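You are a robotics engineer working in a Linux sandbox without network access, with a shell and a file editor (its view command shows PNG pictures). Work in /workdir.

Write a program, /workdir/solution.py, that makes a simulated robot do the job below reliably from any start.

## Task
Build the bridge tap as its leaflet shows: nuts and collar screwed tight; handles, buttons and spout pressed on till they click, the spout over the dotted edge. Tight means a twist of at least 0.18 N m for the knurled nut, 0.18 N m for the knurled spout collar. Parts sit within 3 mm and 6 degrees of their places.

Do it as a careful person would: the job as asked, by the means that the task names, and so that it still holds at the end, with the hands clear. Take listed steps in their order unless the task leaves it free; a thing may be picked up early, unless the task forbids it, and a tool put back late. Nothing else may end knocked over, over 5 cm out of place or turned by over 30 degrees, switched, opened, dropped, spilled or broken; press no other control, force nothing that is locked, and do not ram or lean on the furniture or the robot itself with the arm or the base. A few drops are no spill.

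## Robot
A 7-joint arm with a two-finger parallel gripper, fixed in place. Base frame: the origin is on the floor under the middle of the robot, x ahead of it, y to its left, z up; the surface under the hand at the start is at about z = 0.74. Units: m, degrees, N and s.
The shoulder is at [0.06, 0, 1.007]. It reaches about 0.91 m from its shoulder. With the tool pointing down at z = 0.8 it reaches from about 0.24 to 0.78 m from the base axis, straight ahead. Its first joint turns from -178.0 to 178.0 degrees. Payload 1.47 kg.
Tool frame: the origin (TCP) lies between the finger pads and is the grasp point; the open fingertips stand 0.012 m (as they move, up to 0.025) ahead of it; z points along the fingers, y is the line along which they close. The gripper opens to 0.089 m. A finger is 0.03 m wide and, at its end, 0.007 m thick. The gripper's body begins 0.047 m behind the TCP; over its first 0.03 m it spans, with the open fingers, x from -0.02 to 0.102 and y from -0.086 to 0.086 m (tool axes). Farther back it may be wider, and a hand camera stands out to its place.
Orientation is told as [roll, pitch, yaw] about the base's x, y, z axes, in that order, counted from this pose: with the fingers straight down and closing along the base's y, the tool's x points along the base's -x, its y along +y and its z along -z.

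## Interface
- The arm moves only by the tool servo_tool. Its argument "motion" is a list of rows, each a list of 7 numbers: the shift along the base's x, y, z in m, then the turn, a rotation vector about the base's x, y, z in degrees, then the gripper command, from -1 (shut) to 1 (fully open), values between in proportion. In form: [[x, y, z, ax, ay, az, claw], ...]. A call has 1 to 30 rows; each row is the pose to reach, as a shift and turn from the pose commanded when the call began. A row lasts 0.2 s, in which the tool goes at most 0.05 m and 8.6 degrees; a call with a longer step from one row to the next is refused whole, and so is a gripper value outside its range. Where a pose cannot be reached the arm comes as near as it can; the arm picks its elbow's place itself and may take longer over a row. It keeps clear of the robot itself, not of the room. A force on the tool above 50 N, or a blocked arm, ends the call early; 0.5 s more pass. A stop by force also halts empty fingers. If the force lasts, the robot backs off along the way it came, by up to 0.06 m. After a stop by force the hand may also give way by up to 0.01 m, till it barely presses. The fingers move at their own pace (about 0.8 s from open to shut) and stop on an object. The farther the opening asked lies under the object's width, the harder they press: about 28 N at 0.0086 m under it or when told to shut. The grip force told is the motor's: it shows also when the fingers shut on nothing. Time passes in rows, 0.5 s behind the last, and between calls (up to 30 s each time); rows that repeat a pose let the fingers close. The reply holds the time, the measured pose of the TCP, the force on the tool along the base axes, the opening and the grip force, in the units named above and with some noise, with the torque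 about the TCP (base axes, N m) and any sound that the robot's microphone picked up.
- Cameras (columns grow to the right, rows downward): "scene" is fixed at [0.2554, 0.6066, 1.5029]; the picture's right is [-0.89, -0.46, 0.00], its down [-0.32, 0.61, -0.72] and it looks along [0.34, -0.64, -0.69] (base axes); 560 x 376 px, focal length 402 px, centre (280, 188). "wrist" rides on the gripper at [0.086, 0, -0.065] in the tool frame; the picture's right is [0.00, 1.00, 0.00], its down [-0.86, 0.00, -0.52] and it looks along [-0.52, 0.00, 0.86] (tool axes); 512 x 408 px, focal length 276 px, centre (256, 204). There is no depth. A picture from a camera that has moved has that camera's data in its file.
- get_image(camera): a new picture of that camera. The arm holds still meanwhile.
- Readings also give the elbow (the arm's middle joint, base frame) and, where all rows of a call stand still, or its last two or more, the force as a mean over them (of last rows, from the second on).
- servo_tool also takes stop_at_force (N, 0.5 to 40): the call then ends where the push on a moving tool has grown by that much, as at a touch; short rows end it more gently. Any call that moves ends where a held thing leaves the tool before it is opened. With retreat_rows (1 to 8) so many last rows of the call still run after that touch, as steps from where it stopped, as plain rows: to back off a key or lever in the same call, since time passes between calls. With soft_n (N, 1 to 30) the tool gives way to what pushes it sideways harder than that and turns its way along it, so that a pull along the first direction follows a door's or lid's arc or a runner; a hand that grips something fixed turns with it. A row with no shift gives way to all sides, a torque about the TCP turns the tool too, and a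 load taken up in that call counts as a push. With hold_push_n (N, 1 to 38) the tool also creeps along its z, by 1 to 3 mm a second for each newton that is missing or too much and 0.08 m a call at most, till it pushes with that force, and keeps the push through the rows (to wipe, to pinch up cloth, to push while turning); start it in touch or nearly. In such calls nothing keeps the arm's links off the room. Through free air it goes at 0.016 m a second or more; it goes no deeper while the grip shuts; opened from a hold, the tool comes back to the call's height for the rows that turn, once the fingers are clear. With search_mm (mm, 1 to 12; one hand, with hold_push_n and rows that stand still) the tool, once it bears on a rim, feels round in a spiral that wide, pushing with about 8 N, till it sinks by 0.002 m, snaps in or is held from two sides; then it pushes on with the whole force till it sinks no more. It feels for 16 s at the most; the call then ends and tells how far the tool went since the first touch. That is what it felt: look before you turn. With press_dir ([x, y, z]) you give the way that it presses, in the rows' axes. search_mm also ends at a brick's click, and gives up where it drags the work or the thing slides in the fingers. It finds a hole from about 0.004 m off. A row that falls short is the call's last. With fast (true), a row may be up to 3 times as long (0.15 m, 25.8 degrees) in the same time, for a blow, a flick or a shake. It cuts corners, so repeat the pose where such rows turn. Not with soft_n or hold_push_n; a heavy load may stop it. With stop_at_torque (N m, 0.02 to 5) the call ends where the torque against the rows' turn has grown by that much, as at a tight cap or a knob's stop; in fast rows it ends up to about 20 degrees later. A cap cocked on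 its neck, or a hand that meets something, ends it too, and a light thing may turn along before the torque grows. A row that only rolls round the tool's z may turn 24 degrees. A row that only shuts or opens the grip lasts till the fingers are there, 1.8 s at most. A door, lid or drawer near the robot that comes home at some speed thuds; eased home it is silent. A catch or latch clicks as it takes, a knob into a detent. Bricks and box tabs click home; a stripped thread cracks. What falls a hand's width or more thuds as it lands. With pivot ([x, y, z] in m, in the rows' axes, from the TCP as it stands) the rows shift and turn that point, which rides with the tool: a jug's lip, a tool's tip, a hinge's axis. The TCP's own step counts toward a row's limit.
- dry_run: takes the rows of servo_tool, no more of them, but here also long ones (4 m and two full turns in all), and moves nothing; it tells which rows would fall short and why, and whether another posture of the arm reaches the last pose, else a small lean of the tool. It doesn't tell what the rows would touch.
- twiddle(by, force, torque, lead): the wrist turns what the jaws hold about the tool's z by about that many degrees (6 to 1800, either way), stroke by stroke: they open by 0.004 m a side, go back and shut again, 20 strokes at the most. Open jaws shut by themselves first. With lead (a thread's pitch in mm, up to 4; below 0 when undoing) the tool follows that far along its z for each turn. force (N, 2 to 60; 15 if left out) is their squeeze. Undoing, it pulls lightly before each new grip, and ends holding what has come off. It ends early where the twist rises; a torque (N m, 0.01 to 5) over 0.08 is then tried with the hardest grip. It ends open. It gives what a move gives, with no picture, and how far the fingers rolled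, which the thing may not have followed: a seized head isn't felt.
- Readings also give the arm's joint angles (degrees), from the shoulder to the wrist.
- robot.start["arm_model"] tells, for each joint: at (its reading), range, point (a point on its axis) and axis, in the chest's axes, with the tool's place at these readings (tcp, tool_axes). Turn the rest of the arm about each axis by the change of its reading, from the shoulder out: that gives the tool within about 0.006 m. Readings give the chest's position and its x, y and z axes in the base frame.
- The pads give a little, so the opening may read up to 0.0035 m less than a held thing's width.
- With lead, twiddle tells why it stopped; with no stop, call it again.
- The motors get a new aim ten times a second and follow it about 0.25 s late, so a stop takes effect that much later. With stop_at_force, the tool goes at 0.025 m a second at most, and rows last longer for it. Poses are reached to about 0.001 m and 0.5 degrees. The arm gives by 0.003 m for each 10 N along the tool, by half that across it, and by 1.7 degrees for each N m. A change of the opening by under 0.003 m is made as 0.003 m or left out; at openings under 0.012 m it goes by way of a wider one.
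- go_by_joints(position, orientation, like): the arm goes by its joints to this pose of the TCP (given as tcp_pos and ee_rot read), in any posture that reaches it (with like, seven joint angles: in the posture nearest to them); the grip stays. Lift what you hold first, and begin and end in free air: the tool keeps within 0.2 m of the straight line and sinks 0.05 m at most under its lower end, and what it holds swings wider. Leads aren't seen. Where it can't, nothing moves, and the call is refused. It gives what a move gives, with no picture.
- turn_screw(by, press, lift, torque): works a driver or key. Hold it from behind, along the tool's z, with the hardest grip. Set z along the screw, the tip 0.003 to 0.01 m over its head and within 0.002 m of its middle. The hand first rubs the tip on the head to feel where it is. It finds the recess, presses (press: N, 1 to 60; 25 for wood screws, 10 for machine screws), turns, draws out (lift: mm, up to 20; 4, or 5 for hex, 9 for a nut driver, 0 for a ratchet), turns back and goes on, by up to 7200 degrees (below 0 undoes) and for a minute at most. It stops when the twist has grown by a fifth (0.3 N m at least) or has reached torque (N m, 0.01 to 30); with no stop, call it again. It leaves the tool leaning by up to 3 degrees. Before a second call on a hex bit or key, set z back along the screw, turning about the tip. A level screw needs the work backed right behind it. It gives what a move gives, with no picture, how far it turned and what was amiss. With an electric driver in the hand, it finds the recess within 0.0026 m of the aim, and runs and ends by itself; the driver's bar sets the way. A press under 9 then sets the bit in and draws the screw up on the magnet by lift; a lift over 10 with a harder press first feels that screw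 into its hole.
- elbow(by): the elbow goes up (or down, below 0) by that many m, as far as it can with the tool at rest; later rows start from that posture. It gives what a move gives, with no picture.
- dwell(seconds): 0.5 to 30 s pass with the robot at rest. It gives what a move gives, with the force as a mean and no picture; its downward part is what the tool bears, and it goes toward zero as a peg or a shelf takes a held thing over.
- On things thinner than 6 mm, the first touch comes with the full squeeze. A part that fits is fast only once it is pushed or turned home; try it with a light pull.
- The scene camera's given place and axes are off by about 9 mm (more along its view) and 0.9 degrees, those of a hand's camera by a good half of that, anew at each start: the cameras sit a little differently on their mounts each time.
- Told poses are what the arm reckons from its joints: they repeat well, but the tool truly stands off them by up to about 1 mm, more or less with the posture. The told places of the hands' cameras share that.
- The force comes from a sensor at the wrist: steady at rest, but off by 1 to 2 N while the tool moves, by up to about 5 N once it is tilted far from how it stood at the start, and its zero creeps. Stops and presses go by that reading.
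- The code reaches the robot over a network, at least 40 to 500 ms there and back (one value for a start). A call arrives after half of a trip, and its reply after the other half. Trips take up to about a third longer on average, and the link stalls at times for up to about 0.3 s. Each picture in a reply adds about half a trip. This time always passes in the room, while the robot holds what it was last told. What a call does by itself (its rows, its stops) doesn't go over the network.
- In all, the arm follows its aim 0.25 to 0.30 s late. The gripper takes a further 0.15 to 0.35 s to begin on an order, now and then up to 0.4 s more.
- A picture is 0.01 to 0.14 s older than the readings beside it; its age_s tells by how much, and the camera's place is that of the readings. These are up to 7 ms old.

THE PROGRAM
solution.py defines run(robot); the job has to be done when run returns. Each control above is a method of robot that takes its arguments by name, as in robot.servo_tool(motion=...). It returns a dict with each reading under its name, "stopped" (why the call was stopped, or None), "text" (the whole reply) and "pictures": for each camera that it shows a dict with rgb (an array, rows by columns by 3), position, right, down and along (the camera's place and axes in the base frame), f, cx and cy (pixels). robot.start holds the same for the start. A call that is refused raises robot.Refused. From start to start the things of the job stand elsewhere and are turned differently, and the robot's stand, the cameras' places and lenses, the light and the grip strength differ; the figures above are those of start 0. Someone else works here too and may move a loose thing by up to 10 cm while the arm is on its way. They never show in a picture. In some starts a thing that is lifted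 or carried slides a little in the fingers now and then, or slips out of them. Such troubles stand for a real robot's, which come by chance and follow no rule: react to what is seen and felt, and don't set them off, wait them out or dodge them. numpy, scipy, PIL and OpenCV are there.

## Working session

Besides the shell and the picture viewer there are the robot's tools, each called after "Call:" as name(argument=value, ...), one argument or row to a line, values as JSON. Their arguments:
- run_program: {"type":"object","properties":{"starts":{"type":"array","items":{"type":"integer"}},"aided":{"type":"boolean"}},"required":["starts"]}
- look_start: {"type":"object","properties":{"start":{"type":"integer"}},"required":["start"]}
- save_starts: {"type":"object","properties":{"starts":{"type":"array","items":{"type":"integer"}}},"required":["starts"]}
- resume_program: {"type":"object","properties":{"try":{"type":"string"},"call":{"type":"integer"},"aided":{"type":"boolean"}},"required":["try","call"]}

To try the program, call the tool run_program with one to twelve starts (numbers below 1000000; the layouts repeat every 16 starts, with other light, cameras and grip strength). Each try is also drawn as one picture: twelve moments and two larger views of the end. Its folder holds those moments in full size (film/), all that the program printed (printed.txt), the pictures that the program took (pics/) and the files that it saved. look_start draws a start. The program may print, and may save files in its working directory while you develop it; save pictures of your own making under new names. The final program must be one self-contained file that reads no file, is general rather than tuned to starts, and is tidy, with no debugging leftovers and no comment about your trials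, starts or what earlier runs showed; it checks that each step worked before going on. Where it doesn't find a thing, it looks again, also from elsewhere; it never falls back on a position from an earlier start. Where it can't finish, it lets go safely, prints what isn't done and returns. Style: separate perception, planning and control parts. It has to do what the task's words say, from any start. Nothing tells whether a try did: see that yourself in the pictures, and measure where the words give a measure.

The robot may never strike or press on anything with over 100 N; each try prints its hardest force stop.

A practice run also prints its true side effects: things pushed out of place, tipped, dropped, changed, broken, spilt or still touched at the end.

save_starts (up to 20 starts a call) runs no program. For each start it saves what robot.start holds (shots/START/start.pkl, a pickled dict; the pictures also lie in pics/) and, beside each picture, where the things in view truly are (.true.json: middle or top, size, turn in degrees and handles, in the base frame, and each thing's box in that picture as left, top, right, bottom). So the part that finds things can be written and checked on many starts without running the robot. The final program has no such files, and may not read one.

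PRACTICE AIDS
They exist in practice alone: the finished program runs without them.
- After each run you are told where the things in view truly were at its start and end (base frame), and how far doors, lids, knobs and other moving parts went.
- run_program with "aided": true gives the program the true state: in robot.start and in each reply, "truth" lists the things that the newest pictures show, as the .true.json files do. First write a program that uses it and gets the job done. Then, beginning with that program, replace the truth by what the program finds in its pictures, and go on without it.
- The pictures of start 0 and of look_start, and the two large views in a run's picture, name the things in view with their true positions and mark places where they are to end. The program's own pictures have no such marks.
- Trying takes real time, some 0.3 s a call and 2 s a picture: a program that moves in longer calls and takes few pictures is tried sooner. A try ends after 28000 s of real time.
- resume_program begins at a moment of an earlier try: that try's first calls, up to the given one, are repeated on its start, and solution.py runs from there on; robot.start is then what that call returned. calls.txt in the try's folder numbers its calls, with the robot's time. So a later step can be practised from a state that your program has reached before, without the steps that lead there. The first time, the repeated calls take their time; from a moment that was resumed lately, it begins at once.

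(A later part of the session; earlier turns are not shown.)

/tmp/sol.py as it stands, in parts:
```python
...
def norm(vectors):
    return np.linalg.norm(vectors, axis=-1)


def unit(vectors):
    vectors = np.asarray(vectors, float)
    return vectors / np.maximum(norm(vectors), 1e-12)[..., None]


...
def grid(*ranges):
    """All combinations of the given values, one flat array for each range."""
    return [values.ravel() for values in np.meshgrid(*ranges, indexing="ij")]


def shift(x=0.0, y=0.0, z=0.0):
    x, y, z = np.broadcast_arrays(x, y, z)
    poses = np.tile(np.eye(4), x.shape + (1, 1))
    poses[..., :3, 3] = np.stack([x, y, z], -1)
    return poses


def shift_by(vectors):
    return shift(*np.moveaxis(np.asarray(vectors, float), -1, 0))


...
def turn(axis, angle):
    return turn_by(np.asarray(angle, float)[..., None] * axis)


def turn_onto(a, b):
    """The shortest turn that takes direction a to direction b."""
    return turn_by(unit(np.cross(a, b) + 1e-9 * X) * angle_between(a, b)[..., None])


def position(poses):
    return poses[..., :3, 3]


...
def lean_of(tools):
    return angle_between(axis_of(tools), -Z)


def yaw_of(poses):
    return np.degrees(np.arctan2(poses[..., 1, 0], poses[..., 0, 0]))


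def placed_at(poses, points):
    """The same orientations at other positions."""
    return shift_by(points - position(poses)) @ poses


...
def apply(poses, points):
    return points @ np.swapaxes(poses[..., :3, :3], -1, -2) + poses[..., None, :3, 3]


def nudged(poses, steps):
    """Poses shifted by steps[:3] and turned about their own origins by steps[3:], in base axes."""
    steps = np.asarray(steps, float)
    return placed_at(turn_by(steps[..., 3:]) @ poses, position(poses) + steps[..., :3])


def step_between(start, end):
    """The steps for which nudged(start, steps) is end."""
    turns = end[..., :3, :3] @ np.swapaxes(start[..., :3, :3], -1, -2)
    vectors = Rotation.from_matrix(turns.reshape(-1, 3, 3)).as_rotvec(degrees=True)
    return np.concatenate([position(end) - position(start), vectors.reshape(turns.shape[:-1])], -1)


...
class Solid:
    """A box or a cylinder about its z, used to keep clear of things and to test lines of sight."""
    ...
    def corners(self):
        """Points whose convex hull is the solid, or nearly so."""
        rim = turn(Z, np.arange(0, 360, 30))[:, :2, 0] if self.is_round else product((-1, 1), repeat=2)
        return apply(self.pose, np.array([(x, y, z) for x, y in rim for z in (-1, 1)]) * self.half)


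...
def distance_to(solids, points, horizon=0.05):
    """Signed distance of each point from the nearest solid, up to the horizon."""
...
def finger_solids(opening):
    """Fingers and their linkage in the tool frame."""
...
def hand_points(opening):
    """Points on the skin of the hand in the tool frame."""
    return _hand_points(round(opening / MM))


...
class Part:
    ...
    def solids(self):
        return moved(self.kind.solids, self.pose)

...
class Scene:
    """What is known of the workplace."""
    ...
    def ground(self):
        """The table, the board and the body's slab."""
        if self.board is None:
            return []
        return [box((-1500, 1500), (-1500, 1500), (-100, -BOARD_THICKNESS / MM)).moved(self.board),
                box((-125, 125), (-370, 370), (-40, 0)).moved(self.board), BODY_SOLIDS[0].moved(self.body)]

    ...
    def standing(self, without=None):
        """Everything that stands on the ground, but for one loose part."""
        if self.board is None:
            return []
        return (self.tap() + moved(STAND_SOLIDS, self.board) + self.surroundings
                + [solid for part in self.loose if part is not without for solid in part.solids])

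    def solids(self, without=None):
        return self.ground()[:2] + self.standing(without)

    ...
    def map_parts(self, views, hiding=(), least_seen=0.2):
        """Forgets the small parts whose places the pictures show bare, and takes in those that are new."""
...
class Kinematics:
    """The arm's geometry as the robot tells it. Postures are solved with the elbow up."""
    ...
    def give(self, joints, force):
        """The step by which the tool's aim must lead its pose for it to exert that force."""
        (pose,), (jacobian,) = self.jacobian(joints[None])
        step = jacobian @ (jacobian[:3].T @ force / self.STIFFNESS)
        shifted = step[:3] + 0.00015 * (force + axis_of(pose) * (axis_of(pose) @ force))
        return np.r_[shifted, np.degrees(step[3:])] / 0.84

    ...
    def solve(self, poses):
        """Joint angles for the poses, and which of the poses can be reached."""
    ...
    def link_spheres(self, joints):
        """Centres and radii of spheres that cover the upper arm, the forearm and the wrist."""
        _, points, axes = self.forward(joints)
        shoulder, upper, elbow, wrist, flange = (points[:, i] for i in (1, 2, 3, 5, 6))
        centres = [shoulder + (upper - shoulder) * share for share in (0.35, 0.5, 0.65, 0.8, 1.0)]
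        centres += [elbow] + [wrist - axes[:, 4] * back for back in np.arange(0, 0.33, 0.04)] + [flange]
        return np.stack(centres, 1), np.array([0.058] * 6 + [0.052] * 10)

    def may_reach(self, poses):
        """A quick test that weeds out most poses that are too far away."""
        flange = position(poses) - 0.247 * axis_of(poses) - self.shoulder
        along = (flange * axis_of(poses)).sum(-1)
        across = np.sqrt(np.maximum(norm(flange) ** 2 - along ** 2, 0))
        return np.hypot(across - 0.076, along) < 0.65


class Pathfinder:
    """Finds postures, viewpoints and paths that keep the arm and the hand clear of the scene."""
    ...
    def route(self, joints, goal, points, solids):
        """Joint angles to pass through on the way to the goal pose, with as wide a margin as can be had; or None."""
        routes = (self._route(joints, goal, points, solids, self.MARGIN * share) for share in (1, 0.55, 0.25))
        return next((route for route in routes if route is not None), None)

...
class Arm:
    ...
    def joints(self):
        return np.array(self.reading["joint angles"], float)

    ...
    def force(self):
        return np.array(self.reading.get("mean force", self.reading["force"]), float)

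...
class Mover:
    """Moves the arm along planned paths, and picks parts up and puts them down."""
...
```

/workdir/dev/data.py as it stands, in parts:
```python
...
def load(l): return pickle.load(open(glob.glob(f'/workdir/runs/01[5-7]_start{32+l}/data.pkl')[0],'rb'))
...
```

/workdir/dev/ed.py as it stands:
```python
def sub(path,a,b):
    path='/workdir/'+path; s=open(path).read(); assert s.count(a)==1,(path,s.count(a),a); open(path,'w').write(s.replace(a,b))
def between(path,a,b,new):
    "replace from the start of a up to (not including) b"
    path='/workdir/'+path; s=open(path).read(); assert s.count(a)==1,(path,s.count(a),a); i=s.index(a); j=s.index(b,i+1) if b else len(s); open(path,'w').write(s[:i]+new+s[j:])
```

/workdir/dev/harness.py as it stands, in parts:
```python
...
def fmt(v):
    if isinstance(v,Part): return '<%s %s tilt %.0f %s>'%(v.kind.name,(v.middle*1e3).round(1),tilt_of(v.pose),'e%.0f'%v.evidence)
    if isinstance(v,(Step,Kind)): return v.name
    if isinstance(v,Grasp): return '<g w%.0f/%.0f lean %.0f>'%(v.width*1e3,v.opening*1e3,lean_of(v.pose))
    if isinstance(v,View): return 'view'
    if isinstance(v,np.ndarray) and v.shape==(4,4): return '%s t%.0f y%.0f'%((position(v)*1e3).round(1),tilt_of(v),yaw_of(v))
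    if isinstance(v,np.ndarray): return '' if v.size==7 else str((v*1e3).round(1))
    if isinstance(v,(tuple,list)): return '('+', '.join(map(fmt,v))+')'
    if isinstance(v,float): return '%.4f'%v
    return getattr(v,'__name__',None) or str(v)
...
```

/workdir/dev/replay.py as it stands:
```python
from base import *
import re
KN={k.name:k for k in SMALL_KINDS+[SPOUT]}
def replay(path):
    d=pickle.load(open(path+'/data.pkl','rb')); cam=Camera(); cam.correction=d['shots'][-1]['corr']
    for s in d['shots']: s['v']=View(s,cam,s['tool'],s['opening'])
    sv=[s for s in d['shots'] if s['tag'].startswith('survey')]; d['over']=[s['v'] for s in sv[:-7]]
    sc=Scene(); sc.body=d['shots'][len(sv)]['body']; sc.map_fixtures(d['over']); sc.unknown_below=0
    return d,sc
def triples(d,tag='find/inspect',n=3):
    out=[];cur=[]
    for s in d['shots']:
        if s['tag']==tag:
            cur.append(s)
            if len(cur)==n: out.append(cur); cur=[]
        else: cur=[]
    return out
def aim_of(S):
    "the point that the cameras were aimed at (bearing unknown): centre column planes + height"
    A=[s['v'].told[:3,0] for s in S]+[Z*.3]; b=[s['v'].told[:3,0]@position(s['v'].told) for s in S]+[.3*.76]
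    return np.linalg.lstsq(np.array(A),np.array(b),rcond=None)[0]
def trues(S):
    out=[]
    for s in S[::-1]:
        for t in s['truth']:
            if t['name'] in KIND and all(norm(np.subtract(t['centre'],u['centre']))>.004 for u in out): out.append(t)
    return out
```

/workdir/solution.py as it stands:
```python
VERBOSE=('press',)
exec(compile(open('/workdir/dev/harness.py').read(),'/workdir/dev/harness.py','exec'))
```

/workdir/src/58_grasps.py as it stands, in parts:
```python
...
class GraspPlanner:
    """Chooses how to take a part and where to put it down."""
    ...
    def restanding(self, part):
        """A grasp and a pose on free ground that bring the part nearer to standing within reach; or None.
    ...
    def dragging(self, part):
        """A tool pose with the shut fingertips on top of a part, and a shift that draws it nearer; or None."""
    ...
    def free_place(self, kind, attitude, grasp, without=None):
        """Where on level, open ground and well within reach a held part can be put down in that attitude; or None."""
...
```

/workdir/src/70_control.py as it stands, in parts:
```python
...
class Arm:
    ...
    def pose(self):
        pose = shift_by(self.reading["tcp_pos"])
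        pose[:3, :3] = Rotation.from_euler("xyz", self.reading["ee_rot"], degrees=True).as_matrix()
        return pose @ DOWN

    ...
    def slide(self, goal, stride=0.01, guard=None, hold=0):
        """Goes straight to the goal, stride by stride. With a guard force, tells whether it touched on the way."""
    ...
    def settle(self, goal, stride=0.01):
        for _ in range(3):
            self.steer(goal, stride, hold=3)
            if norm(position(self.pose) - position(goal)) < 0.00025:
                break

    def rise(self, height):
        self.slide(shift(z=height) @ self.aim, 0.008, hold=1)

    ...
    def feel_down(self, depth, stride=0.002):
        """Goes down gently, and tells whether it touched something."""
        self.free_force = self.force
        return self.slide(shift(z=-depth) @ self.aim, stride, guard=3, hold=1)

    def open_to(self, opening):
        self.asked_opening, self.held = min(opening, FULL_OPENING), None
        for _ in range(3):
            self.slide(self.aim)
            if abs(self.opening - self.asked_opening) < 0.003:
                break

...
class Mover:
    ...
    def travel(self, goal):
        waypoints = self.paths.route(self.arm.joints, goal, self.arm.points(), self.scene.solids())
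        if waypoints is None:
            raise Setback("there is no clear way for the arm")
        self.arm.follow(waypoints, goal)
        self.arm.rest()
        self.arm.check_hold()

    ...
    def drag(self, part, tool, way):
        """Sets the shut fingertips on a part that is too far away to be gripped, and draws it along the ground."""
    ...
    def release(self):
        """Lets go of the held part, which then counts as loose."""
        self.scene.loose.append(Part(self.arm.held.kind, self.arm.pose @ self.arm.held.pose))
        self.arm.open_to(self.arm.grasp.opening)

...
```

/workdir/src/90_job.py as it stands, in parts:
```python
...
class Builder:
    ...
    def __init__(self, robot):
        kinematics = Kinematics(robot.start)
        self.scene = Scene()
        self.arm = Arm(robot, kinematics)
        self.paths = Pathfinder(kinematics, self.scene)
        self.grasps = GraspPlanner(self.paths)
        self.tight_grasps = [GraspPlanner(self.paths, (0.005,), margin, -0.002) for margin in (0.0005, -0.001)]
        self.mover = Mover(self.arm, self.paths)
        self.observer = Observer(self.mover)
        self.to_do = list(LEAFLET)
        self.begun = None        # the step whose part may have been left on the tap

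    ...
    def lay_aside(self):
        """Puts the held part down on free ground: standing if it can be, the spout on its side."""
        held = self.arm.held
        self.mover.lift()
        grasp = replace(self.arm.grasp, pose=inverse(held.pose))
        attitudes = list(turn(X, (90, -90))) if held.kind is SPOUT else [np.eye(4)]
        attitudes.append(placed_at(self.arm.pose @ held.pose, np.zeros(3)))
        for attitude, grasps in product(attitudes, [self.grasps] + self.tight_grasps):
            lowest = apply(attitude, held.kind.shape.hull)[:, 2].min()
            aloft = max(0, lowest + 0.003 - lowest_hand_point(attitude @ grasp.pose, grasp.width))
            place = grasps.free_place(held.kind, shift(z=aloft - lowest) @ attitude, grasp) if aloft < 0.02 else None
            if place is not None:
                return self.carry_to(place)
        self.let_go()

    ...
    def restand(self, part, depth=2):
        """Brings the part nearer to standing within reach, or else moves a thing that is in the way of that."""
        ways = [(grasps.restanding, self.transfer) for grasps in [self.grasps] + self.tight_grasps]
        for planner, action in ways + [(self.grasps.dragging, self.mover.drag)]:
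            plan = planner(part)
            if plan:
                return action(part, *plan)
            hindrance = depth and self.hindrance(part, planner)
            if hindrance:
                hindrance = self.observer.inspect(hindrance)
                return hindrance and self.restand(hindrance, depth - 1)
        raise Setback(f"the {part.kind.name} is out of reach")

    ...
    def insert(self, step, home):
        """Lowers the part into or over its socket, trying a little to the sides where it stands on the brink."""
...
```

```bash
cd /workdir; grep -v "hindrance\|       press" runs/023_start90/log.txt | tail -50 | cut -c1-200 | head -44
```

```text
#639 1191s inspect(<knurled nut [723.3 550.1 758.4] tilt 1 e143>) -> <knurled nut [722.8 550.2 758.8] tilt 0 e191>  cpu8
#639 1191s upright(<knurled nut [722.8 550.2 758.8] tilt 0 e191>, 0.0020, ) ->  
#639 1191s restanding(<knurled nut [722.8 550.2 758.8] tilt 0 e191>) ->  
#639 1191s restanding(<knurled nut [722.8 550.2 758.8] tilt 0 e191>) ->  
#639 1191s restanding(<knurled nut [722.8 550.2 758.8] tilt 0 e191>) ->  
#639 1191s dragging(<knurled nut [722.8 550.2 758.8] tilt 0 e191>) ->  
trying again, as the knurled nut is out of reach
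#653 1223s inspect(<knurled nut [722.8 550.2 758.8] tilt 0 e191>) -> <knurled nut [722.7 550.  758.9] tilt 0 e194>  cpu4
#653 1223s upright(<knurled nut [722.7 550.  758.9] tilt 0 e194>, 0.0020, ) ->  
#653 1223s restanding(<knurled nut [722.7 550.  758.9] tilt 0 e194>) ->  
#653 1223s restanding(<knurled nut [722.7 550.  758.9] tilt 0 e194>) ->  
#653 1223s restanding(<knurled nut [722.7 550.  758.9] tilt 0 e194>) ->  
#653 1223s dragging(<knurled nut [722.7 550.  758.9] tilt 0 e194>) ->  
trying again, as the knurled nut is out of reach
#669 1250s inspect(<knurled nut [722.7 550.  758.9] tilt 0 e194>) -> <knurled nut [722.8 550.1 758.8] tilt 0 e190>  cpu7
#669 1250s upright(<knurled nut [722.8 550.1 758.8] tilt 0 e190>, 0.0020, ) ->  
#669 1250s restanding(<knurled nut [722.8 550.1 758.8] tilt 0 e190>) ->  
#669 1250s restanding(<knurled nut [722.8 550.1 758.8] tilt 0 e190>) ->  
#669 1250s restanding(<knurled nut [722.8 550.1 758.8] tilt 0 e190>) ->  
#669 1250s dragging(<knurled nut [722.8 550.1 758.8] tilt 0 e190>) ->  
trying again, as the knurled nut is out of reach
#683 1281s inspect(<knurled nut [722.8 550.1 758.8] tilt 0 e190>) -> <knurled nut [722.8 550.  758.9] tilt 0 e194> 
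#683 1281s upright(<knurled nut [722.8 550.  758.9] tilt 0 e194>, 0.0020, ) ->  
#683 1281s restanding(<knurled nut [722.8 550.  758.9] tilt 0 e194>) ->  
#683 1281s restanding(<knurled nut [722.8 550.  758.9] tilt 0 e194>) ->  
#683 1281s restanding(<knurled nut [722.8 550.  758.9] tilt 0 e194>) ->  
#683 1281s dragging(<knurled nut [722.8 550.  758.9] tilt 0 e194>) ->  
trying again, as the knurled nut is out of reach
#699 1308s inspect(<knurled nut [722.8 550.  758.9] tilt 0 e194>) -> <knurled nut [722.7 550.1 758.9] tilt 0 e186>  cpu6
#699 1308s upright(<knurled nut [722.7 550.1 758.9] tilt 0 e186>, 0.0020, ) ->  
#699 1308s restanding(<knurled nut [722.7 550.1 758.9] tilt 0 e186>) ->  
#699 1308s restanding(<knurled nut [722.7 550.1 758.9] tilt 0 e186>) ->  
#699 1308s restanding(<knurled nut [722.7 550.1 758.9] tilt 0 e186>) ->  
#699 1308s dragging(<knurled nut [722.7 550.1 758.9] tilt 0 e186>) ->  
trying again, as the knurled nut is out of reach
#713 1337s inspect(<knurled nut [722.7 550.1 758.9] tilt 0 e186>) -> <knurled nut [722.6 550.  758.8] tilt 0 e193> 
#713 1337s upright(<knurled nut [722.6 550.  758.8] tilt 0 e193>, 0.0020, ) ->  
#713 1337s restanding(<knurled nut [722.6 550.  758.8] tilt 0 e193>) ->  
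#713 1337s restanding(<knurled nut [722.6 550.  758.8] tilt 0 e193>) ->  
#713 1337s restanding(<knurled nut [722.6 550.  758.8] tilt 0 e193>) ->  
#713 1337s dragging(<knurled nut [722.6 550.  758.8] tilt 0 e193>) ->  
trying again, as the knurled nut is out of reach
#729 1365s inspect(<knurled nut [722.6 550.  758.8] tilt 0 e193>) -> <knurled nut [722.7 550.3 758.8] tilt 0 e188>  cpu6
#729 1365s upright(<knurled nut [722.7 550.3 758.8] tilt 0 e188>, 0.0020, ) ->  
```

```bash
cd /workdir; for s in 84 89 90 94; do echo == $s; grep -B1 "snap" runs/023_start$s/log.txt | grep -v "^--" | cut -c1-120 | head -14; done | awk 'NR<40'
```

```text
== 84
       press tcp [639.7 -59.8 931.1] w22.0 F[-0. -1. 15.] [0.06, -0.03, 0.02]
   #1093 servo_tool None ['heard: snap'] 
       press tcp [ 638.8 -240.   932.3] w22.0 F[-2. -0. 15.] [0.06, 0.0, 0.02]
   #1183 servo_tool None ['heard: snap'] 
       press tcp [639.7 -60.4 937.4] w20.8 F[-1. -0. 16.] [0.06, -0.04, 0.03]
   #1231 servo_tool None ['heard: snap'] 
#1383 2748s feel_down(0.0100, 0.0015) -> True tcp [ 640.6 -240.   940.3] w20.4 F[-1. -0.  0.]
   #1384 servo_tool None ['heard: snap'] 
== 89
       press tcp [639.8  89.5 935.3] w0.0 F[-1. -0. 27.] [0.05, 0.04, -0.02]
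   #610 servo_tool None ['heard: snap'] 
       press tcp [639.8 -90.4 931.2] w21.8 F[-0. -0. 15.] [-0.01, 0.07, -0.01]
   #655 servo_tool None ['heard: snap'] 
       press tcp [640.   89.  936.2] w20.4 F[-1. -0.  9.] [0.0, 0.05, -0.01]
   #736 servo_tool None ['heard: snap'] 
       press tcp [639.9 -90.7 936.2] w20.7 F[-0.  0. 22.] [0.0, 0.07, -0.01]
   #784 servo_tool None ['heard: snap'] 
       press tcp [638.9   7.5 972.3] w20.0 F[-1.  0. 20.] [-0.03, 0.0, -0.03]
   #1075 servo_tool None ['heard: snap'] 
== 90
== 94
       press tcp [639.8  40.  931.1] w22.1 F[-1. -0. 20.] [0.05, -0.07, -0.03]
   #629 servo_tool None ['heard: snap'] 
       press tcp [ 639.5 -140.2  932.5] w22.1 F[-0. -0. 14.] [0.09, -0.12, -0.02]
   #769 servo_tool None ['heard: snap'] 
       press tcp [640.   39.8 936.8] w20.7 F[ 0. -1.  7.] [0.05, -0.18, -0.03]
   #818 servo_tool None ['heard: snap'] 
       press tcp [ 639.9 -140.4  935.9] w20.7 F[-1. -1. 20.] [0.12, -0.05, -0.02]
   #862 servo_tool None ['heard: snap'] 
       press tcp [639.4 -29.  960.6] w20.0 F[ 0. -0. 12.] [-0.15, -0.07, -0.07]
   #1033 servo_tool None ['heard: snap'] 
```

```bash
cd /workdir; grep -n "drag\|feel_down(0.0090" runs/023_start90/log.txt | head -10 | cut -c1-220; python3 - <<'E'
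import sys; sys.path.insert(0,'/workdir/dev')
from ed import *
between('src/58_grasps.py','    def dragging(self, part):','    def free_place(','''    def dragging(self, part):
        """A tool pose that hooks the shut fingertips into or behind a part, and a shift that draws it nearer; or None."""
        inward = unit((self.paths.kinematics.shoulder - part.middle) * [1, 1, 0])
        points = apply(part.pose, part.kind.shape.points)
        top = points[points[:, 2] > points[:, 2].max() - MM]
        hook = top.mean(0)
        if norm(top - hook).min() < 0.006:      # there is no hole in its top
            hook -= (0.012 - ((points - hook) @ inward).min()) * inward + 0.004 * Z
        yaw, lean, roll = grid(np.arange(-20, 21, 10), np.arange(25, 75, 5), (0, 180))
        tools = turn_onto(X, inward) @ turn(Z, yaw) @ turn(Y, lean) @ DOWN @ turn(Z, roll)
        tips = apply(tools, np.concatenate([solid.corners() for solid in finger_solids(0)[::5]]))
        lowest = tips[..., 2:] < tips[..., 2:].min(1, keepdims=True) + MM
        tools = placed_at(tools, hook - 0.003 * Z - (tips * lowest).sum(1) / lowest.sum(1))
        for way in 0.05 * turn(Z, (0, 25, -25, 50, -50))[:, :3, :3] @ inward:
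            track = shift_by(np.linspace(0 * way, way, 6))
            if distance_to(self.scene.standing(part), apply(track @ part.pose, part.kind.skin)).min() > 0.004:
                room = np.minimum(self.room(tools, 0, 0, part), self.room(track[-1] @ tools, 0, 0, part))
                if room.max() > 0:
                    return tools[room.argmax()], way
        return None

''')
between('src/70_control.py','    def drag(self, part, tool, way):','    def release(self):','''    def drag(self, part, tool, way):
        """Hooks a part that is too far away to be gripped, and draws it along the ground."""
        above = shift(z=0.01) @ tool
        self.arm.open_to(0)
        self.travel(above @ shift(z=-GraspPlanner.STANDOFF))
        self.arm.settle(above @ shift(z=-0.02))
        self.arm.settle(above, 0.005)
        if self.arm.feel_down(0.014, 0.001):
            self.arm.slide(nudged(self.arm.aim, self.arm.kinematics.give(self.arm.joints, -2 * Z)), 0.002)
        self.arm.slide(shift_by(way) @ self.arm.aim, 0.003)
        part.pose = shift_by(way) @ part.pose
        self.arm.rise(GraspPlanner.STANDOFF)

''')
E
cat > dev/t_z.py <<'E'
from replay import *
d,sc=replay('runs/023_start90'); sc.map_parts(d['over']); kin=Kinematics(d['start']); paths=Pathfinder(kin,sc)
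sc.loose=[p for p in sc.loose if p.kind is not SPOUT and p.kind not in (SEAT,RED_CARTRIDGE,BLUE_CARTRIDGE)]
nut=min(sc.loose,key=lambda p:norm(p.middle-[.72,.547,.758]))
for p in sc.loose:
    if norm(p.middle-nut.middle)<.15: print(p.kind.name,p.middle)
for xy in([.719,.547],[.7228,.5502],[.727,.555]):
  nut.pose=shift(*xy,sc.board[2,3])
  for gp in (GraspPlanner(paths),GraspPlanner(paths,(0.005,),.0005,0.001),GraspPlanner(paths,(0.005,),.0005,-0.002)):
    r=gp.dragging(nut)
    if r:
        T=r[0]; J,_=kin.solve(T[None]); c,rad=kin.link_spheres(J); dd=distance_to(sc.solids(nut),c,.2)[0]
        print(xy,'lean %.0f'%lean_of(T),'cam up',T[2,0].round(2),'way',r[1],J.round(),'links',(dd*1e3).round())
    else: print(xy,None)
E
OMP_NUM_THREADS=1 python3 dev/t_z.py
```

```text
138:#434 777s dragging(<knurled nut [718.4 547.7 758.8] tilt 0 e197>) ->  
139:#434 777s dragging(<knurled nut [718.4 547.7 758.8] tilt 0 e197>) -> ([700.5 532.9 792.4] t130 y40, [-46.1 -38.4   0. ]) 
140:#434 777s hindrance(<knurled nut [718.4 547.7 758.8] tilt 0 e197>, dragging) -> <spout [520.1 465.2 862.8] tilt 0 einf> 
155:#490 887s dragging(<knurled nut [718.3 547.6 758.9] tilt 0 e198>) -> ([700.5 532.8 792.4] t130 y40, [-46.1 -38.4   0. ]) 
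156:#499 907s feel_down(0.0090, 0.0010) -> True tcp [700.9 533.1 792.5] w0.0 F[-1. -1.  1.]
157:#502 915s drag(<knurled nut [672.2 509.2 758.9] tilt 0 e198>, [700.5 532.8 792.4] t130 y40, [-46.1 -38.4   0. ]) ->  tcp [654.2 493.7 838.9] w0.0 F[-1. -1.  0.]
168:#537 986s dragging(<knurled nut [717.8 547.2 758.9] tilt 0 e200>) -> ([699.9 532.4 792.4] t130 y40, [-46.1 -38.4   0. ]) 
169:#548 1010s feel_down(0.0090, 0.0010) -> True tcp [700.2 532.8 792.4] w0.0 F[-1. -1.  1.]
170:#551 1018s drag(<knurled nut [671.6 508.9 758.9] tilt 0 e200>, [699.9 532.4 792.4] t130 y40, [-46.1 -38.4   0. ]) ->  tcp [652.6 493.6 838.6] w0.0 F[-1. -1.  0.]
181:#589 1092s dragging(<knurled nut [720.3 550.1 758.8] tilt 0 e195>) -> ([699.7 532.9 787.1] t135 y-50, [-46.1 -38.4   0. ]) 
knurled nut [0.718 0.549 0.758]
cross handle [0.604 0.467 0.766]
[0.719, 0.547] None
[0.719, 0.547] None
[0.719, 0.547] None
[0.7228, 0.5502] None
[0.7228, 0.5502] None
[0.7228, 0.5502] None
[0.727, 0.555] None
[0.727, 0.555] None
[0.727, 0.555] None
```

```bash
cd /workdir; cat > dev/t_z.py <<'E'
from replay import *
d,sc=replay('runs/023_start90'); sc.map_parts(d['over']); kin=Kinematics(d['start']); paths=Pathfinder(kin,sc)
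sc.loose=[p for p in sc.loose if p.kind is not SPOUT and p.kind not in (SEAT,RED_CARTRIDGE,BLUE_CARTRIDGE)]
nut=min(sc.loose,key=lambda p:norm(p.middle-[.72,.547,.758])); nut.pose=shift(.719,.547,sc.board[2,3]); part=nut
print('shoulder',kin.shoulder,'leaflet',[position(s.pose) for s in sc.surroundings],'board',position(sc.board),yaw_of(sc.board))
inward = unit((kin.shoulder - part.middle) * [1, 1, 0]); hook=position(nut.pose)+.013*Z
for lean in range(35,80,5):
  for yaw in(-10,0,10):
    T=turn_onto(X, inward) @ turn(Z, yaw) @ turn(Y, lean) @ DOWN
    tips = apply(T, np.concatenate([solid.corners() for solid in finger_solids(0)[::5]])); lo=tips[tips[:,2]<tips[:,2].min()+MM].mean(0)
    T=placed_at(T,hook-.003*Z-lo)
    J,ok=kin.solve(T[None]); c,rad=kin.link_spheres(J); dd=distance_to(sc.solids(nut),c,.2)[0]; hp=apply(T,hand_points(0))
    print(lean,yaw,'may',kin.may_reach(T[None]),ok,J.round(),'links',(dd*1e3).round()[3:10],'hand',(distance_to(sc.standing(nut),hp).min()*1e3).round(),(distance_to(sc.ground(),hp).min()*1e3).round())
E
OMP_NUM_THREADS=1 python3 dev/t_z.py
```

```text
shoulder [ 0.06  -0.     1.007] leaflet [array([0.361, 0.291, 0.869]), array([0.306, 0.294, 0.798]), array([0.289, 0.295, 0.846]), array([0.423, 0.626, 0.791]), array([0.308, 0.58 , 0.791])] board [0.609 0.201 0.752] -179.82502964505022
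35 -10 may [False] [False] [[ 41.  87.   0.  32. -10.  40.  17.]] links [ 45.  23.   5.  89. 108. 121. 108.] hand 44.0 10.0
35 0 may [False] [False] [[40. 84.  0. 32. -0. 37.  0.]] links [ 48.  33.  -5. 103. 125. 140. 126.] hand 45.0 10.0
35 10 may [False] [False] [[ 39.  87.   0.  32.  10.  40. -17.]] links [ 39.  22.  -2.  90. 103. 120. 121.] hand 45.0 10.0
40 -10 may [ True] [ True] [[ 40.  78.   0.  39. -17.  25.  23.]] links [ 73.  68.  16. 109. 138. 154. 140.] hand 35.0 10.0
40 0 may [ True] [ True] [[40. 76.  0. 42. -0. 22.  0.]] links [ 76.  74.  22. 115. 142. 156. 143.] hand 36.0 10.0
40 10 may [ True] [ True] [[ 39.  78.   0.  39.  17.  25. -23.]] links [ 71.  68.  17. 121. 138. 156. 148.] hand 36.0 10.0
45 -10 may [ True] [ True] [[ 39.  74.   0.  48. -28.  15.  34.]] links [ 86.  86.  35. 117. 136. 151. 140.] hand 26.0 10.0
45 0 may [ True] [ True] [[40. 73.  0. 51. -0. 10.  0.]] links [ 89.  90.  39. 114. 134. 144. 134.] hand 28.0 10.0
45 10 may [ True] [ True] [[ 40.  74.   0.  48.  28.  15. -34.]] links [ 86.  86.  35. 112. 140. 148. 137.] hand 27.0 10.0
50 -10 may [ True] [ True] [[ 38.  73.   0.  51. -47.   9.  52.]] links [ 87.  90.  40. 106. 120. 143. 144.] hand 19.0 10.0
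50 0 may [ True] [ True] [[40. 72.  0. 57. -0.  1.  0.]] links [ 92.  94.  44. 103. 126. 131. 123.] hand 20.0 10.0
50 10 may [ True] [ True] [[ 41.  73.   0.  51.  47.   9. -52.]] links [ 92.  92.  40. 101. 130. 134. 125.] hand 19.0 10.0
55 -10 may [ True] [ True] [[ 37.  74.   0.  50. -73.   6.  77.]] links [ 84.  88.  39.  95. 111. 136. 153.] hand 12.0 10.0
55 0 may [ True] [ True] [[40. 73.  0. 60.  0. -8. -0.]] links [ 90.  92.  41.  81. 111. 117. 112.] hand 14.0 10.0
55 10 may [ True] [ True] [[ 43.  74.   0.  50.  73.   6. -77.]] links [ 92.  90.  39.  90. 121. 128. 119.] hand 13.0 10.0
60 -10 may [ True] [ True] [[  37.   74.    0.   47. -100.    6.  103.]] links [ 81.  85.  36. 101. 116. 140. 158.] hand 3.0 10.0
60 0 may [ True] [ True] [[ 40.  74.   0.  61.   0. -16.  -0.]] links [ 84.  84.  33.  59.  92. 104. 100.] hand 3.0 10.0
60 10 may [ True] [ True] [[  43.   74.    0.   47.  100.    6. -103.]] links [ 90.  87.  36.  92. 123. 134. 123.] hand 3.0 10.0
65 -10 may [ True] [ True] [[  38.   73.    0.   47. -125.    9.  129.]] links [ 85.  88.  38. 118. 130. 152. 154.] hand -4.0 6.0
65 0 may [ True] [ True] [[ 40.  77.   0.  61.   0. -23.  -0.]] links [75. 72. 20. 39. 74. 90. 88.] hand -2.0 6.0
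65 10 may [ True] [ True] [[  42.   73.    0.   47.  125.    9. -129.]] links [ 90.  89.  38. 104. 135. 145. 134.] hand -3.0 6.0
70 -10 may [ True] [ True] [[ 48.  85.   0.  48.  39. -27. -30.]] links [67. 44. 22. 44. 42. 40. 37.] hand -3.0 -3.0
70 0 may [ True] [ True] [[ 40.  80.   0.  59.   0. -29.  -0.]] links [63. 55.  4. 23. 57. 77. 75.] hand -3.0 -3.0
70 10 may [ True] [ True] [[ 32.  85.   0.  48. -39. -27.  30.]] links [ 36.  40.  14.   5.  34.  67. 100.] hand -1.0 -3.0
75 -10 may [ True] [ True] [[ 47.  89.   0.  45.  33. -32. -24.]] links [58. 24.  8. 32. 29. 27. 25.] hand -1.0 -11.0
75 0 may [ True] [ True] [[ 40.  85.   0.  55.   0. -34.  -0.]] links [48. 32. -4. 21. 44. 64. 63.] hand -1.0 -11.0
75 10 may [ True] [ True] [[ 32.  89.   0.  45. -33. -32.  24.]] links [21. 25. -1. -9. 17. 52. 89.] hand -5.0 -11.0
```

```bash
cd /workdir; ls runs/023_start90 runs/023_start90/film | head -40
```

```text
runs/023_start90:
calls.txt
data.pkl
film
film.png
log.txt
pics
printed.txt
solution.py

runs/023_start90/film:
00_0s.png
01_41s.png
02_105s.png
03_165s.png
04_232s.png
05_321s.png
06_491s.png
07_677s.png
08_879s.png
09_1027s.png
10_1203s.png
11_1380s.png
```

```bash
cd /workdir; cat > dev/t_z.py <<'E'
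from replay import *
d,sc=replay('runs/023_start90'); sc.map_parts(d['over']); kin=Kinematics(d['start']); paths=Pathfinder(kin,sc)
print({t['name']:t for s in d['shots'] for t in s['truth'] if 'leaf' in t['name'] or 'instr' in t['name']})
print('model top',sc.surroundings[0].corners()[:,2].max(), sc.surroundings[0].corners()[sc.surroundings[0].corners()[:,2]>.99], kin.limits.T)
sc.loose=[p for p in sc.loose if p.kind is not SPOUT and p.kind not in (SEAT,RED_CARTRIDGE,BLUE_CARTRIDGE)]
nut=min(sc.loose,key=lambda p:norm(p.middle-[.72,.547,.758])); nut.pose=shift(.7184,.5477,sc.board[2,3]); part=nut
inward = unit((kin.shoulder - part.middle) * [1, 1, 0]); hook=position(nut.pose)+.013*Z
for op in (0,.012,.02):
 for roll in (0,20,40,60,80):
  out=[]
  for lean in range(45,70,5):
    T=turn_onto(X, inward) @ turn(Y, lean) @ DOWN@turn(Z,roll)
    tips = apply(T, np.concatenate([solid.corners() for solid in finger_solids(op)[::5]])); lo=tips[tips[:,2]<tips[:,2].min()+MM].mean(0)
    T=placed_at(T,hook-.0025*Z+(.003*inward if roll else 0)-lo)
    J,ok=kin.solve(T[None]); c,rad=kin.link_spheres(J); dd=distance_to(sc.solids(nut),c,.2)[0]; hp=apply(T,hand_points(op))
    out.append('%d: E%.0f d%.0f h%.0f/%.0f'%(lean,c[0,5,2]*1e3,dd[5]*1e3,distance_to(sc.standing(nut),hp).min()*1e3,distance_to(sc.ground(),hp).min()*1e3))
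  print(op,roll,' | '.join(out))
E
OMP_NUM_THREADS=1 python3 dev/t_z.py
```

```text
{'tap leaflet': {'name': 'tap leaflet', 'centre': [0.344, 0.293, 0.873], 'size': [0.42, 0.193, 0.265], 'yaw': 87.0, 'tilt': 0, 'foot_top_z': [0.74, 1.005]}}
model top 1.0040862144751226 [[0.29  0.51  0.998]
 [0.301 0.51  1.004]
 [0.27  0.079 0.996]
 [0.282 0.078 1.002]] [[-171. -112. -171.    1. -171.  -91. -171.]
 [ 171.  114.  171.  177.  171.  174.  171.]]
0 0 45: E1042 d39 h28/10 | 50: E1047 d44 h21/10 | 55: E1044 d42 h14/10 | 60: E1036 d34 h4/10 | 65: E1023 d21 h-1/7
0 20 45: E1047 d44 h26/10 | 50: E1051 d48 h18/10 | 55: E1048 d46 h11/10 | 60: E1040 d38 h3/10 | 65: E1028 d25 h-4/5
0 40 45: E1047 d44 h30/10 | 50: E1051 d48 h23/10 | 55: E1048 d46 h15/10 | 60: E1040 d38 h7/10 | 65: E1028 d25 h-1/9
0 60 45: E1049 d46 h30/10 | 50: E1052 d49 h20/10 | 55: E1048 d46 h10/10 | 60: E1040 d38 h-1/10 | 65: E1027 d25 h0/3
0 80 45: E1051 d49 h29/10 | 50: E1053 d50 h19/10 | 55: E1048 d46 h10/10 | 60: E1039 d37 h4/8 | 65: E1025 d24 h-7/1
0.012 0 45: E1043 d41 h28/10 | 50: E1048 d45 h21/10 | 55: E1045 d43 h14/10 | 60: E1037 d35 h4/10 | 65: E1025 d22 h-2/7
0.012 20 45: E1046 d44 h30/10 | 50: E1051 d48 h22/10 | 55: E1048 d46 h12/10 | 60: E1041 d39 h6/10 | 65: E1029 d27 h-4/7
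0.012 40 45: E1045 d43 h33/10 | 50: E1051 d48 h25/10 | 55: E1049 d46 h18/10 | 60: E1042 d39 h8/10 | 65: E1030 d27 h0/10
0.012 60 45: E1046 d44 h34/10 | 50: E1051 d48 h24/10 | 55: E1048 d46 h15/10 | 60: E1041 d39 h4/10 | 65: E1029 d27 h-3/8
0.012 80 45: E1049 d46 h35/10 | 50: E1052 d49 h25/10 | 55: E1048 d46 h16/10 | 60: E1041 d39 h9/10 | 65: E1028 d26 h-2/5
0.02 0 45: E1043 d41 h28/10 | 50: E1048 d45 h21/10 | 55: E1045 d43 h14/10 | 60: E1037 d35 h4/10 | 65: E1025 d22 h-2/7
0.02 20 45: E1045 d42 h33/10 | 50: E1050 d48 h23/10 | 55: E1048 d46 h13/10 | 60: E1041 d39 h6/10 | 65: E1030 d27 h-3/9
0.02 40 45: E1043 d41 h36/10 | 50: E1050 d47 h28/10 | 55: E1048 d46 h20/10 | 60: E1042 d39 h10/10 | 65: E1030 d28 h0/10
0.02 60 45: E1043 d41 h37/10 | 50: E1050 d47 h27/10 | 55: E1048 d46 h18/10 | 60: E1042 d39 h8/10 | 65: E1030 d28 h-0/8
0.02 80 45: E1046 d43 h37/10 | 50: E1051 d48 h29/10 | 55: E1047 d46 h20/10 | 60: E1041 d39 h13/10 | 65: E1029 d28 h2/5
```

View /workdir/runs/023_start90/film/09_1027s.png

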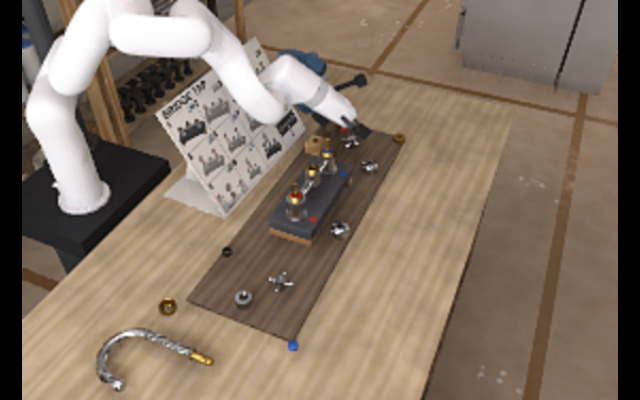

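```bash
cd /workdir; sed -n '488,503p' runs/023_start90/calls.txt | cut -c1-160; cat > dev/exp_drag.py <<'E'
import sys,glob,pickle
G=globals()
for f in sorted(glob.glob('/workdir/src/*.py')): exec(compile(open(f).read(),f,'exec'),G)
np.set_printoptions(precision=1,suppress=True,linewidth=200)
def run(robot):
    start,sc_state=pickle.load(open('/workdir/v/l10.pkl','rb'))
    kin=Kinematics(start); sc=Scene(); sc.body,sc.board,sur=sc_state; sc.surroundings=[Solid(*s) for s in sur]; sc.unknown_below=0
    sc.loose=[Part(HANDLE,shift(.604,.467,.752))]
    arm=Arm(robot,kin); paths=Pathfinder(kin,sc); mv=Mover(arm,paths)
    def st(tag): print(tag,(position(arm.pose)*1e3).round(1),'F',arm.force.round(1),'E',(np.array(arm.reading['elbow'])*1e3).round(1),arm.joints.round())
    def truth():
        r=robot.get_image(camera='scene'); print([(t['name'][:7],t['centre'],t['tilt']) for t in r['truth'] if 'leaf' in t['name'] or ('nut' in t['name'] and t['centre'][1]>.4)])
    c=np.array([.7184,.5477,.765]); inward=unit((kin.shoulder-c)*[1,1,0])
    def tool(lean,roll,near,depth):
        T=turn_onto(X, inward) @ turn(Y, lean) @ DOWN@turn(Z,roll)
        tips = apply(T, np.concatenate([solid.corners() for solid in finger_solids(0)[::5]])); lo=tips[tips[:,2]<tips[:,2].min()+MM].mean(0)
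        return placed_at(T,c+near*inward-depth*Z-lo)
    arm.open_to(0); truth()
    T=tool(48,ROLL,NEAR,0)
    mv.travel(shift(z=.012)@T@shift(z=-.05)); st('standoff')
    arm.settle(shift(z=.012)@T@shift(z=-.02)); arm.settle(shift(z=.004)@T,.005); st('above'); print('level',position(T)*1e3)
    print(arm.feel_down(.009,.001)); st('touch')
    arm.slide(nudged(arm.aim,kin.give(arm.joints,-PUSH*Z)),.002,hold=3); st('bear')
    for k in range(4): arm.slide(shift_by(inward*.003)@arm.aim,.001,hold=3); st('drag')
    arm.slide(shift_by(inward*.03)@arm.aim,.002,hold=3); st('drag')
    arm.rise(.05); truth()
    if ELBOW:
        arm.settle(tool(48,0,.01,-.012))
        for k in range(9):
            arm.slide(shift_by(-inward*.003)@arm.aim,.001,hold=3); st('out %s'%step_between(arm.aim,arm.pose)[:3].dot(1e3).round(1))
        truth()
E
python3 - <<'E'
import sys; sys.path.insert(0,'/workdir/dev')
from replay import *
d,sc=replay('runs/023_start90')
pickle.dump((d['start'],(sc.body,sc.board,[(s.pose,s.half,s.is_round) for s in sc.surroundings])),open('v/l10.pkl','wb'))
open('solution.py','w').write("ROLL,NEAR,PUSH,ELBOW=0,.010,4,False\nexec(compile(open('/workdir/dev/exp_drag.py').read(),'exp','exec'))\n")
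E
```

```text
488 885.7 s go_by_joints
489 887.1 s servo_tool
490 887.2 s get_image
491 892.2 s servo_tool
492 893.9 s go_by_joints
493 895.4 s go_by_joints
494 896.8 s servo_tool
495 898.7 s servo_tool
496 900.3 s servo_tool
497 901.8 s servo_tool
498 904.4 s servo_tool
499 907.2 s servo_tool
500 908.3 s servo_tool
501 913.4 s servo_tool
502 915.8 s servo_tool
503 918.4 s go_by_joints
```

Call:
resume_program(
  try="023_start90",
  call=490,
  aided=true,
)

```text
start 90: the program ran to its end; ended at 925 s after 20 calls; force stops 0; side effects: none; picture: runs/024_start90/film.png
truly, at the start (base frame, m): valve seat middle [0.548, -0.073, 0.757], turned 24.0 degrees; red tap cartridge middle [0.619, 0.408, 0.779], turned -13.0 degrees; valve shroud middle [0.708, 0.138, 0.765], turned -88.0 degrees; valve seat middle [0.505, 0.348, 0.757], turned 129.0 degrees; blue tap cartridge middle [0.782, 0.042, 0.752], turned 92.0 degrees; valve shroud middle [0.691, 0.387, 0.765], turned 107.0 degrees; spout bush middle [0.499, -0.025, 0.758], turned -137.0 degrees; knurled nut middle [0.742, -0.126, 0.755], turned -79.0 degrees; cross handle middle [0.654, -0.061, 0.766], turned -84.0 degrees; red index button middle [0.561, 0.519, 0.76], turned -119.0 degrees; knurled nut middle [0.719, 0.547, 0.758], turned -151.0 degrees; cross handle middle [0.605, 0.465, 0.766], turned 90.0 degrees; blue index button middle [0.741, -0.179, 0.748], turned -23.0 degrees; knurled spout collar middle [0.603, -0.13, 0.762], turned 120.0 degrees; swan neck spout middle [0.522, 0.465, 0.863], turned 180.0 degrees; tap leaflet middle [0.344, 0.293, 0.873], turned 87.0 degrees
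truly, at the end (base frame, m): 
[]
standoff [675.5 512.1 838.5] F [-0.7 -1.2  0.3] E [ 267.9  171.  1133.9] [40. 55.  0. 80. -2. -3.  2.]
above [705.1 535.9 796. ] F [-0.7 -1.2  0.4] E [ 286.   185.1 1065.2] [39. 69.  1. 61. -2.  2.  2.]
level [704.5 536.1 792.4]
True
touch [705.3 536.3 793.1] F [-0.6 -1.4  1.6] E [ 285.9  185.9 1062.2] [39. 69.  0. 60. -2.  3.  2.]
bear [704.8 535.9 792.9] F [-0.6 -1.7  5.3] E [ 286.1  186.  1062.9] [39. 69.  0. 61. -2.  2.  2.]
drag [703.1 534.5 792.8] F [ 0.1 -0.4  5.3] E [ 285.   185.1 1066. ] [39. 68.  0. 62. -2.  1.  2.]
drag [700.5 532.4 792.7] F [-0.  -0.5  5.2] E [ 285.   184.9 1069.7] [39. 68.  0. 64. -2.  1.  2.]
drag [698.3 530.4 792.9] F [ 0.3 -0.2  5. ] E [ 283.9  184.  1074.2] [39. 67.  0. 65. -2. -0.  2.]
drag [695.9 528.4 792.8] F [ 0.5 -0.3  5.1] E [ 283.   184.1 1078. ] [39. 66.  0. 67. -2. -1.  2.]
drag [672.6 509.7 792.7] F [ 0.5 -0.2  5.1] E [ 274.9  178.  1109. ] [40. 60. -0. 79. -2. -7.  2.]
[]
```

View /workdir/runs/024_start90/film.png

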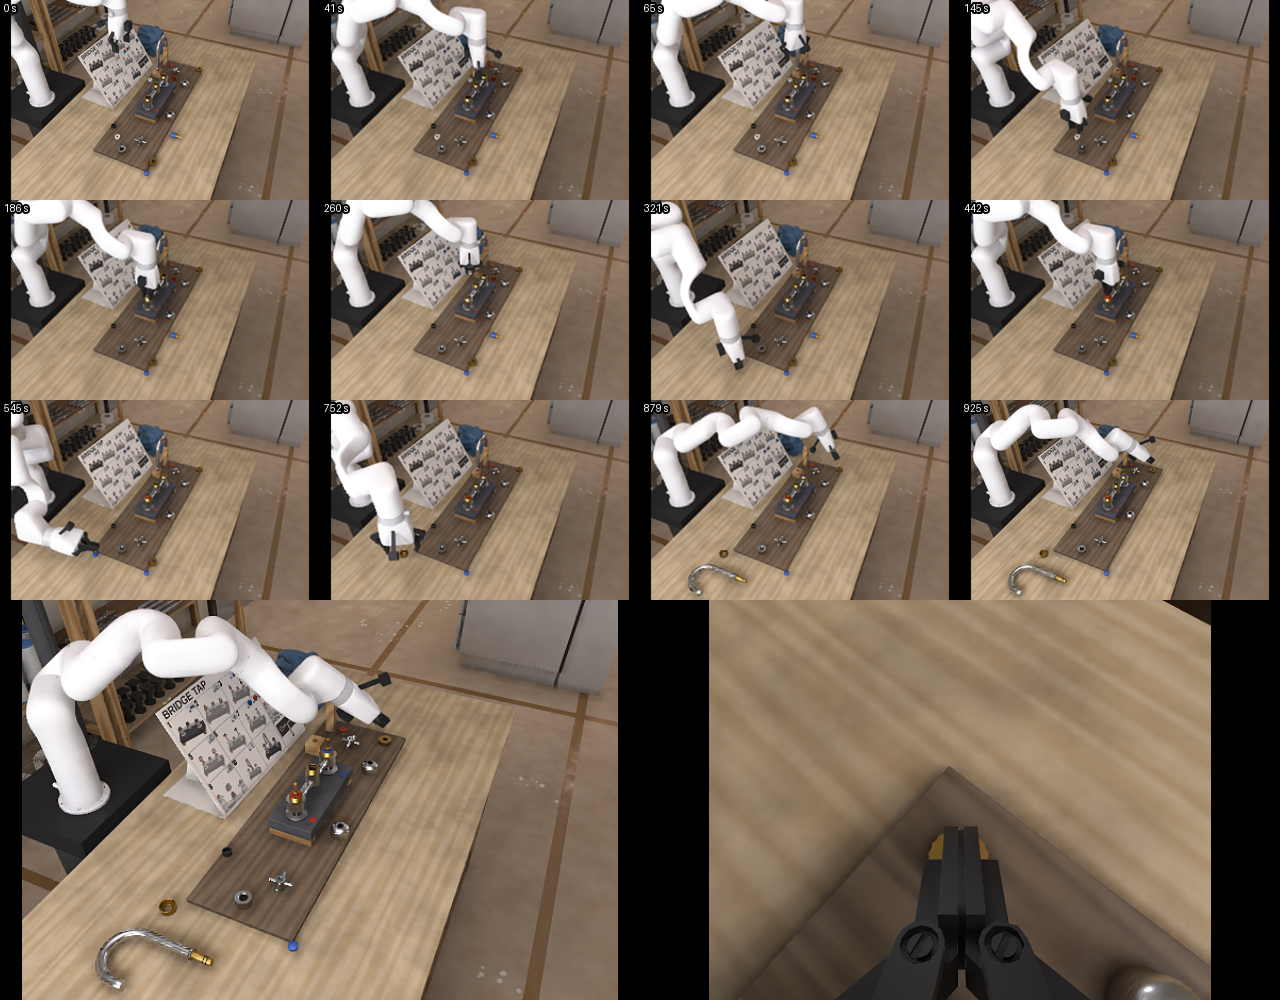

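```bash
cd /workdir; python3 - <<'E'
import sys; sys.path.insert(0,'/workdir/dev')
from ed import *
between('src/58_grasps.py','    def dragging(self, part):','    def free_place(','''    def dragging(self, part):
        """A tool pose with the shut fingertips on top of a part, and a shift that draws it nearer; or None."""
        inward = unit((self.paths.kinematics.shoulder - part.middle) * [1, 1, 0])
        points = apply(part.pose, part.kind.shape.points)
        top = points[points[:, 2] > points[:, 2].max() - MM]
        touch = top[np.argsort(-top @ inward)[:len(top) * 2 // 5]].mean(0)
        yaw, lean, roll = grid((-15, 0, 15), np.arange(0, 70, 4), (0, 180))
        tools = turn_onto(X, inward) @ turn(Z, yaw) @ turn(Y, lean) @ DOWN @ turn(Z, roll)
        tips = apply(tools, np.concatenate([solid.corners() for solid in finger_solids(0)[::5]]))
        lowest = tips[..., 2:] < tips[..., 2:].min(1, keepdims=True) + MM
        tools = placed_at(tools, touch - (tips * lowest).sum(1) / lowest.sum(1))
        for way in 0.05 * turn(Z, (0, 25, -25, 50, -50))[:, :3, :3] @ inward:
            track = shift_by(np.linspace(0 * way, way, 6))
            if distance_to(self.scene.standing(part), apply(track @ part.pose, part.kind.skin)).min() > 0.004:
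                room = np.minimum(self.room(tools, 0, 0, part), self.room(track[-1] @ tools, 0, 0, part))
                if room.max() > 0:
                    return tools[room.argmax()], way
        return None

''')
between('src/70_control.py','    def drag(self, part, tool, way):','    def release(self):','''    def drag(self, part, tool, way):
        """Sets the shut fingertips on a part that is too far away to be gripped, and draws it along the ground."""
        arm = self.arm
        arm.open_to(0)
        self.travel(shift(z=0.012) @ tool @ shift(z=-GraspPlanner.STANDOFF))
        arm.settle(shift(z=0.012) @ tool @ shift(z=-0.02))
        arm.settle(shift(z=0.004) @ tool, 0.005)
        if arm.feel_down(0.009, 0.001):
            for share in (0, 0.06, 0.06, 0.12, 0.26, 0.5):
                lacking = np.clip(5 - (arm.force - arm.free_force)[2], -2, 4)
                bearing = nudged(arm.aim, arm.kinematics.give(arm.joints, -lacking * Z))
                arm.slide(shift_by(share * way) @ bearing, 0.001, hold=3)
            part.pose = shift_by(way) @ part.pose
        arm.rise(GraspPlanner.STANDOFF)

''')
sub('src/90_job.py','(0.005,), margin, -0.002)','(0.005,), margin, -0.004)')
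sub('src/90_job.py','''        ways = [(grasps.restanding, self.transfer) for grasps in [self.grasps] + self.tight_grasps]
        for planner, action in ways + [(self.grasps.dragging, self.mover.drag)]:''','''        ways = [(grasps.restanding, self.transfer) for grasps in self.all_grasps]
        for planner, action in ways + [(self.all_grasps[1].dragging, self.mover.drag)]:''')
sub('src/90_job.py','''        self.tight_grasps = [GraspPlanner(self.paths, (0.005,), margin, -0.004) for margin in (0.0005, -0.001)]''','''        tight_grasps = [GraspPlanner(self.paths, (0.005,), margin, -0.004) for margin in (0.0005, -0.001)]
        self.all_grasps = [self.grasps] + tight_grasps''')
sub('src/90_job.py','product(attitudes, [self.grasps] + self.tight_grasps)','product(attitudes, self.all_grasps)')
E
cat > dev/t_z.py <<'E'
from replay import *
d,sc=replay('runs/023_start90'); sc.map_parts(d['over']); kin=Kinematics(d['start']); paths=Pathfinder(kin,sc)
sc.loose=[p for p in sc.loose if p.kind is not SPOUT and p.kind not in (SEAT,RED_CARTRIDGE,BLUE_CARTRIDGE)]
nut=min(sc.loose,key=lambda p:norm(p.middle-[.72,.547,.758]))
for xy in([.7184,.5477],[.7205,.5495],[.7228,.5502],[.727,.555]):
  nut.pose=shift(*xy,sc.board[2,3])
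  gp=GraspPlanner(paths,(0.005,),.0005,-0.004)
  r=gp.dragging(nut)
  if r:
        T=r[0]; J,_=kin.solve(T[None]); c,rad=kin.link_spheres(J); dd=distance_to(sc.solids(nut),c,.2)[0]
        print(xy,'lean %.0f'%lean_of(T),position(T),'way',r[1],J.round(),'links',(dd*1e3).round()[5])
        G=shift(z=.012)@T@shift(z=-.05); print(paths.route(np.array([39.,50,0,90,0,30,0]),G,hand_points(0),sc.solids()) is not None)
  else: print(xy,None)
nut.pose=shift(.7184-.038,.5477-.032,sc.board[2,3])
for gp in [GraspPlanner(paths),GraspPlanner(paths,(0.005,),.0005,-0.004)]:
    r=gp.restanding(nut); print(r and (lean_of(nut.pose@r[0].pose),position(r[1])))
E
OMP_NUM_THREADS=1 python3 dev/t_z.py
```

```text
[0.7184, 0.5477] lean 48 [0.704 0.536 0.793] way [-0.038 -0.032  0.   ] [[40. 69.  0. 61. -0.  2.  0.]] links 61.0
True
[0.7205, 0.5495] lean 48 [0.706 0.538 0.793] way [-0.038 -0.032  0.   ] [[40. 70.  0. 60. -0.  2.  0.]] links 57.0
True
[0.7228, 0.5502] None
[0.727, 0.555] None
(np.float64(29.99999999999998), array([ 0.53 , -0.229,  0.74 ]))
(np.float64(22.499999999999986), array([ 0.53 , -0.229,  0.74 ]))
```

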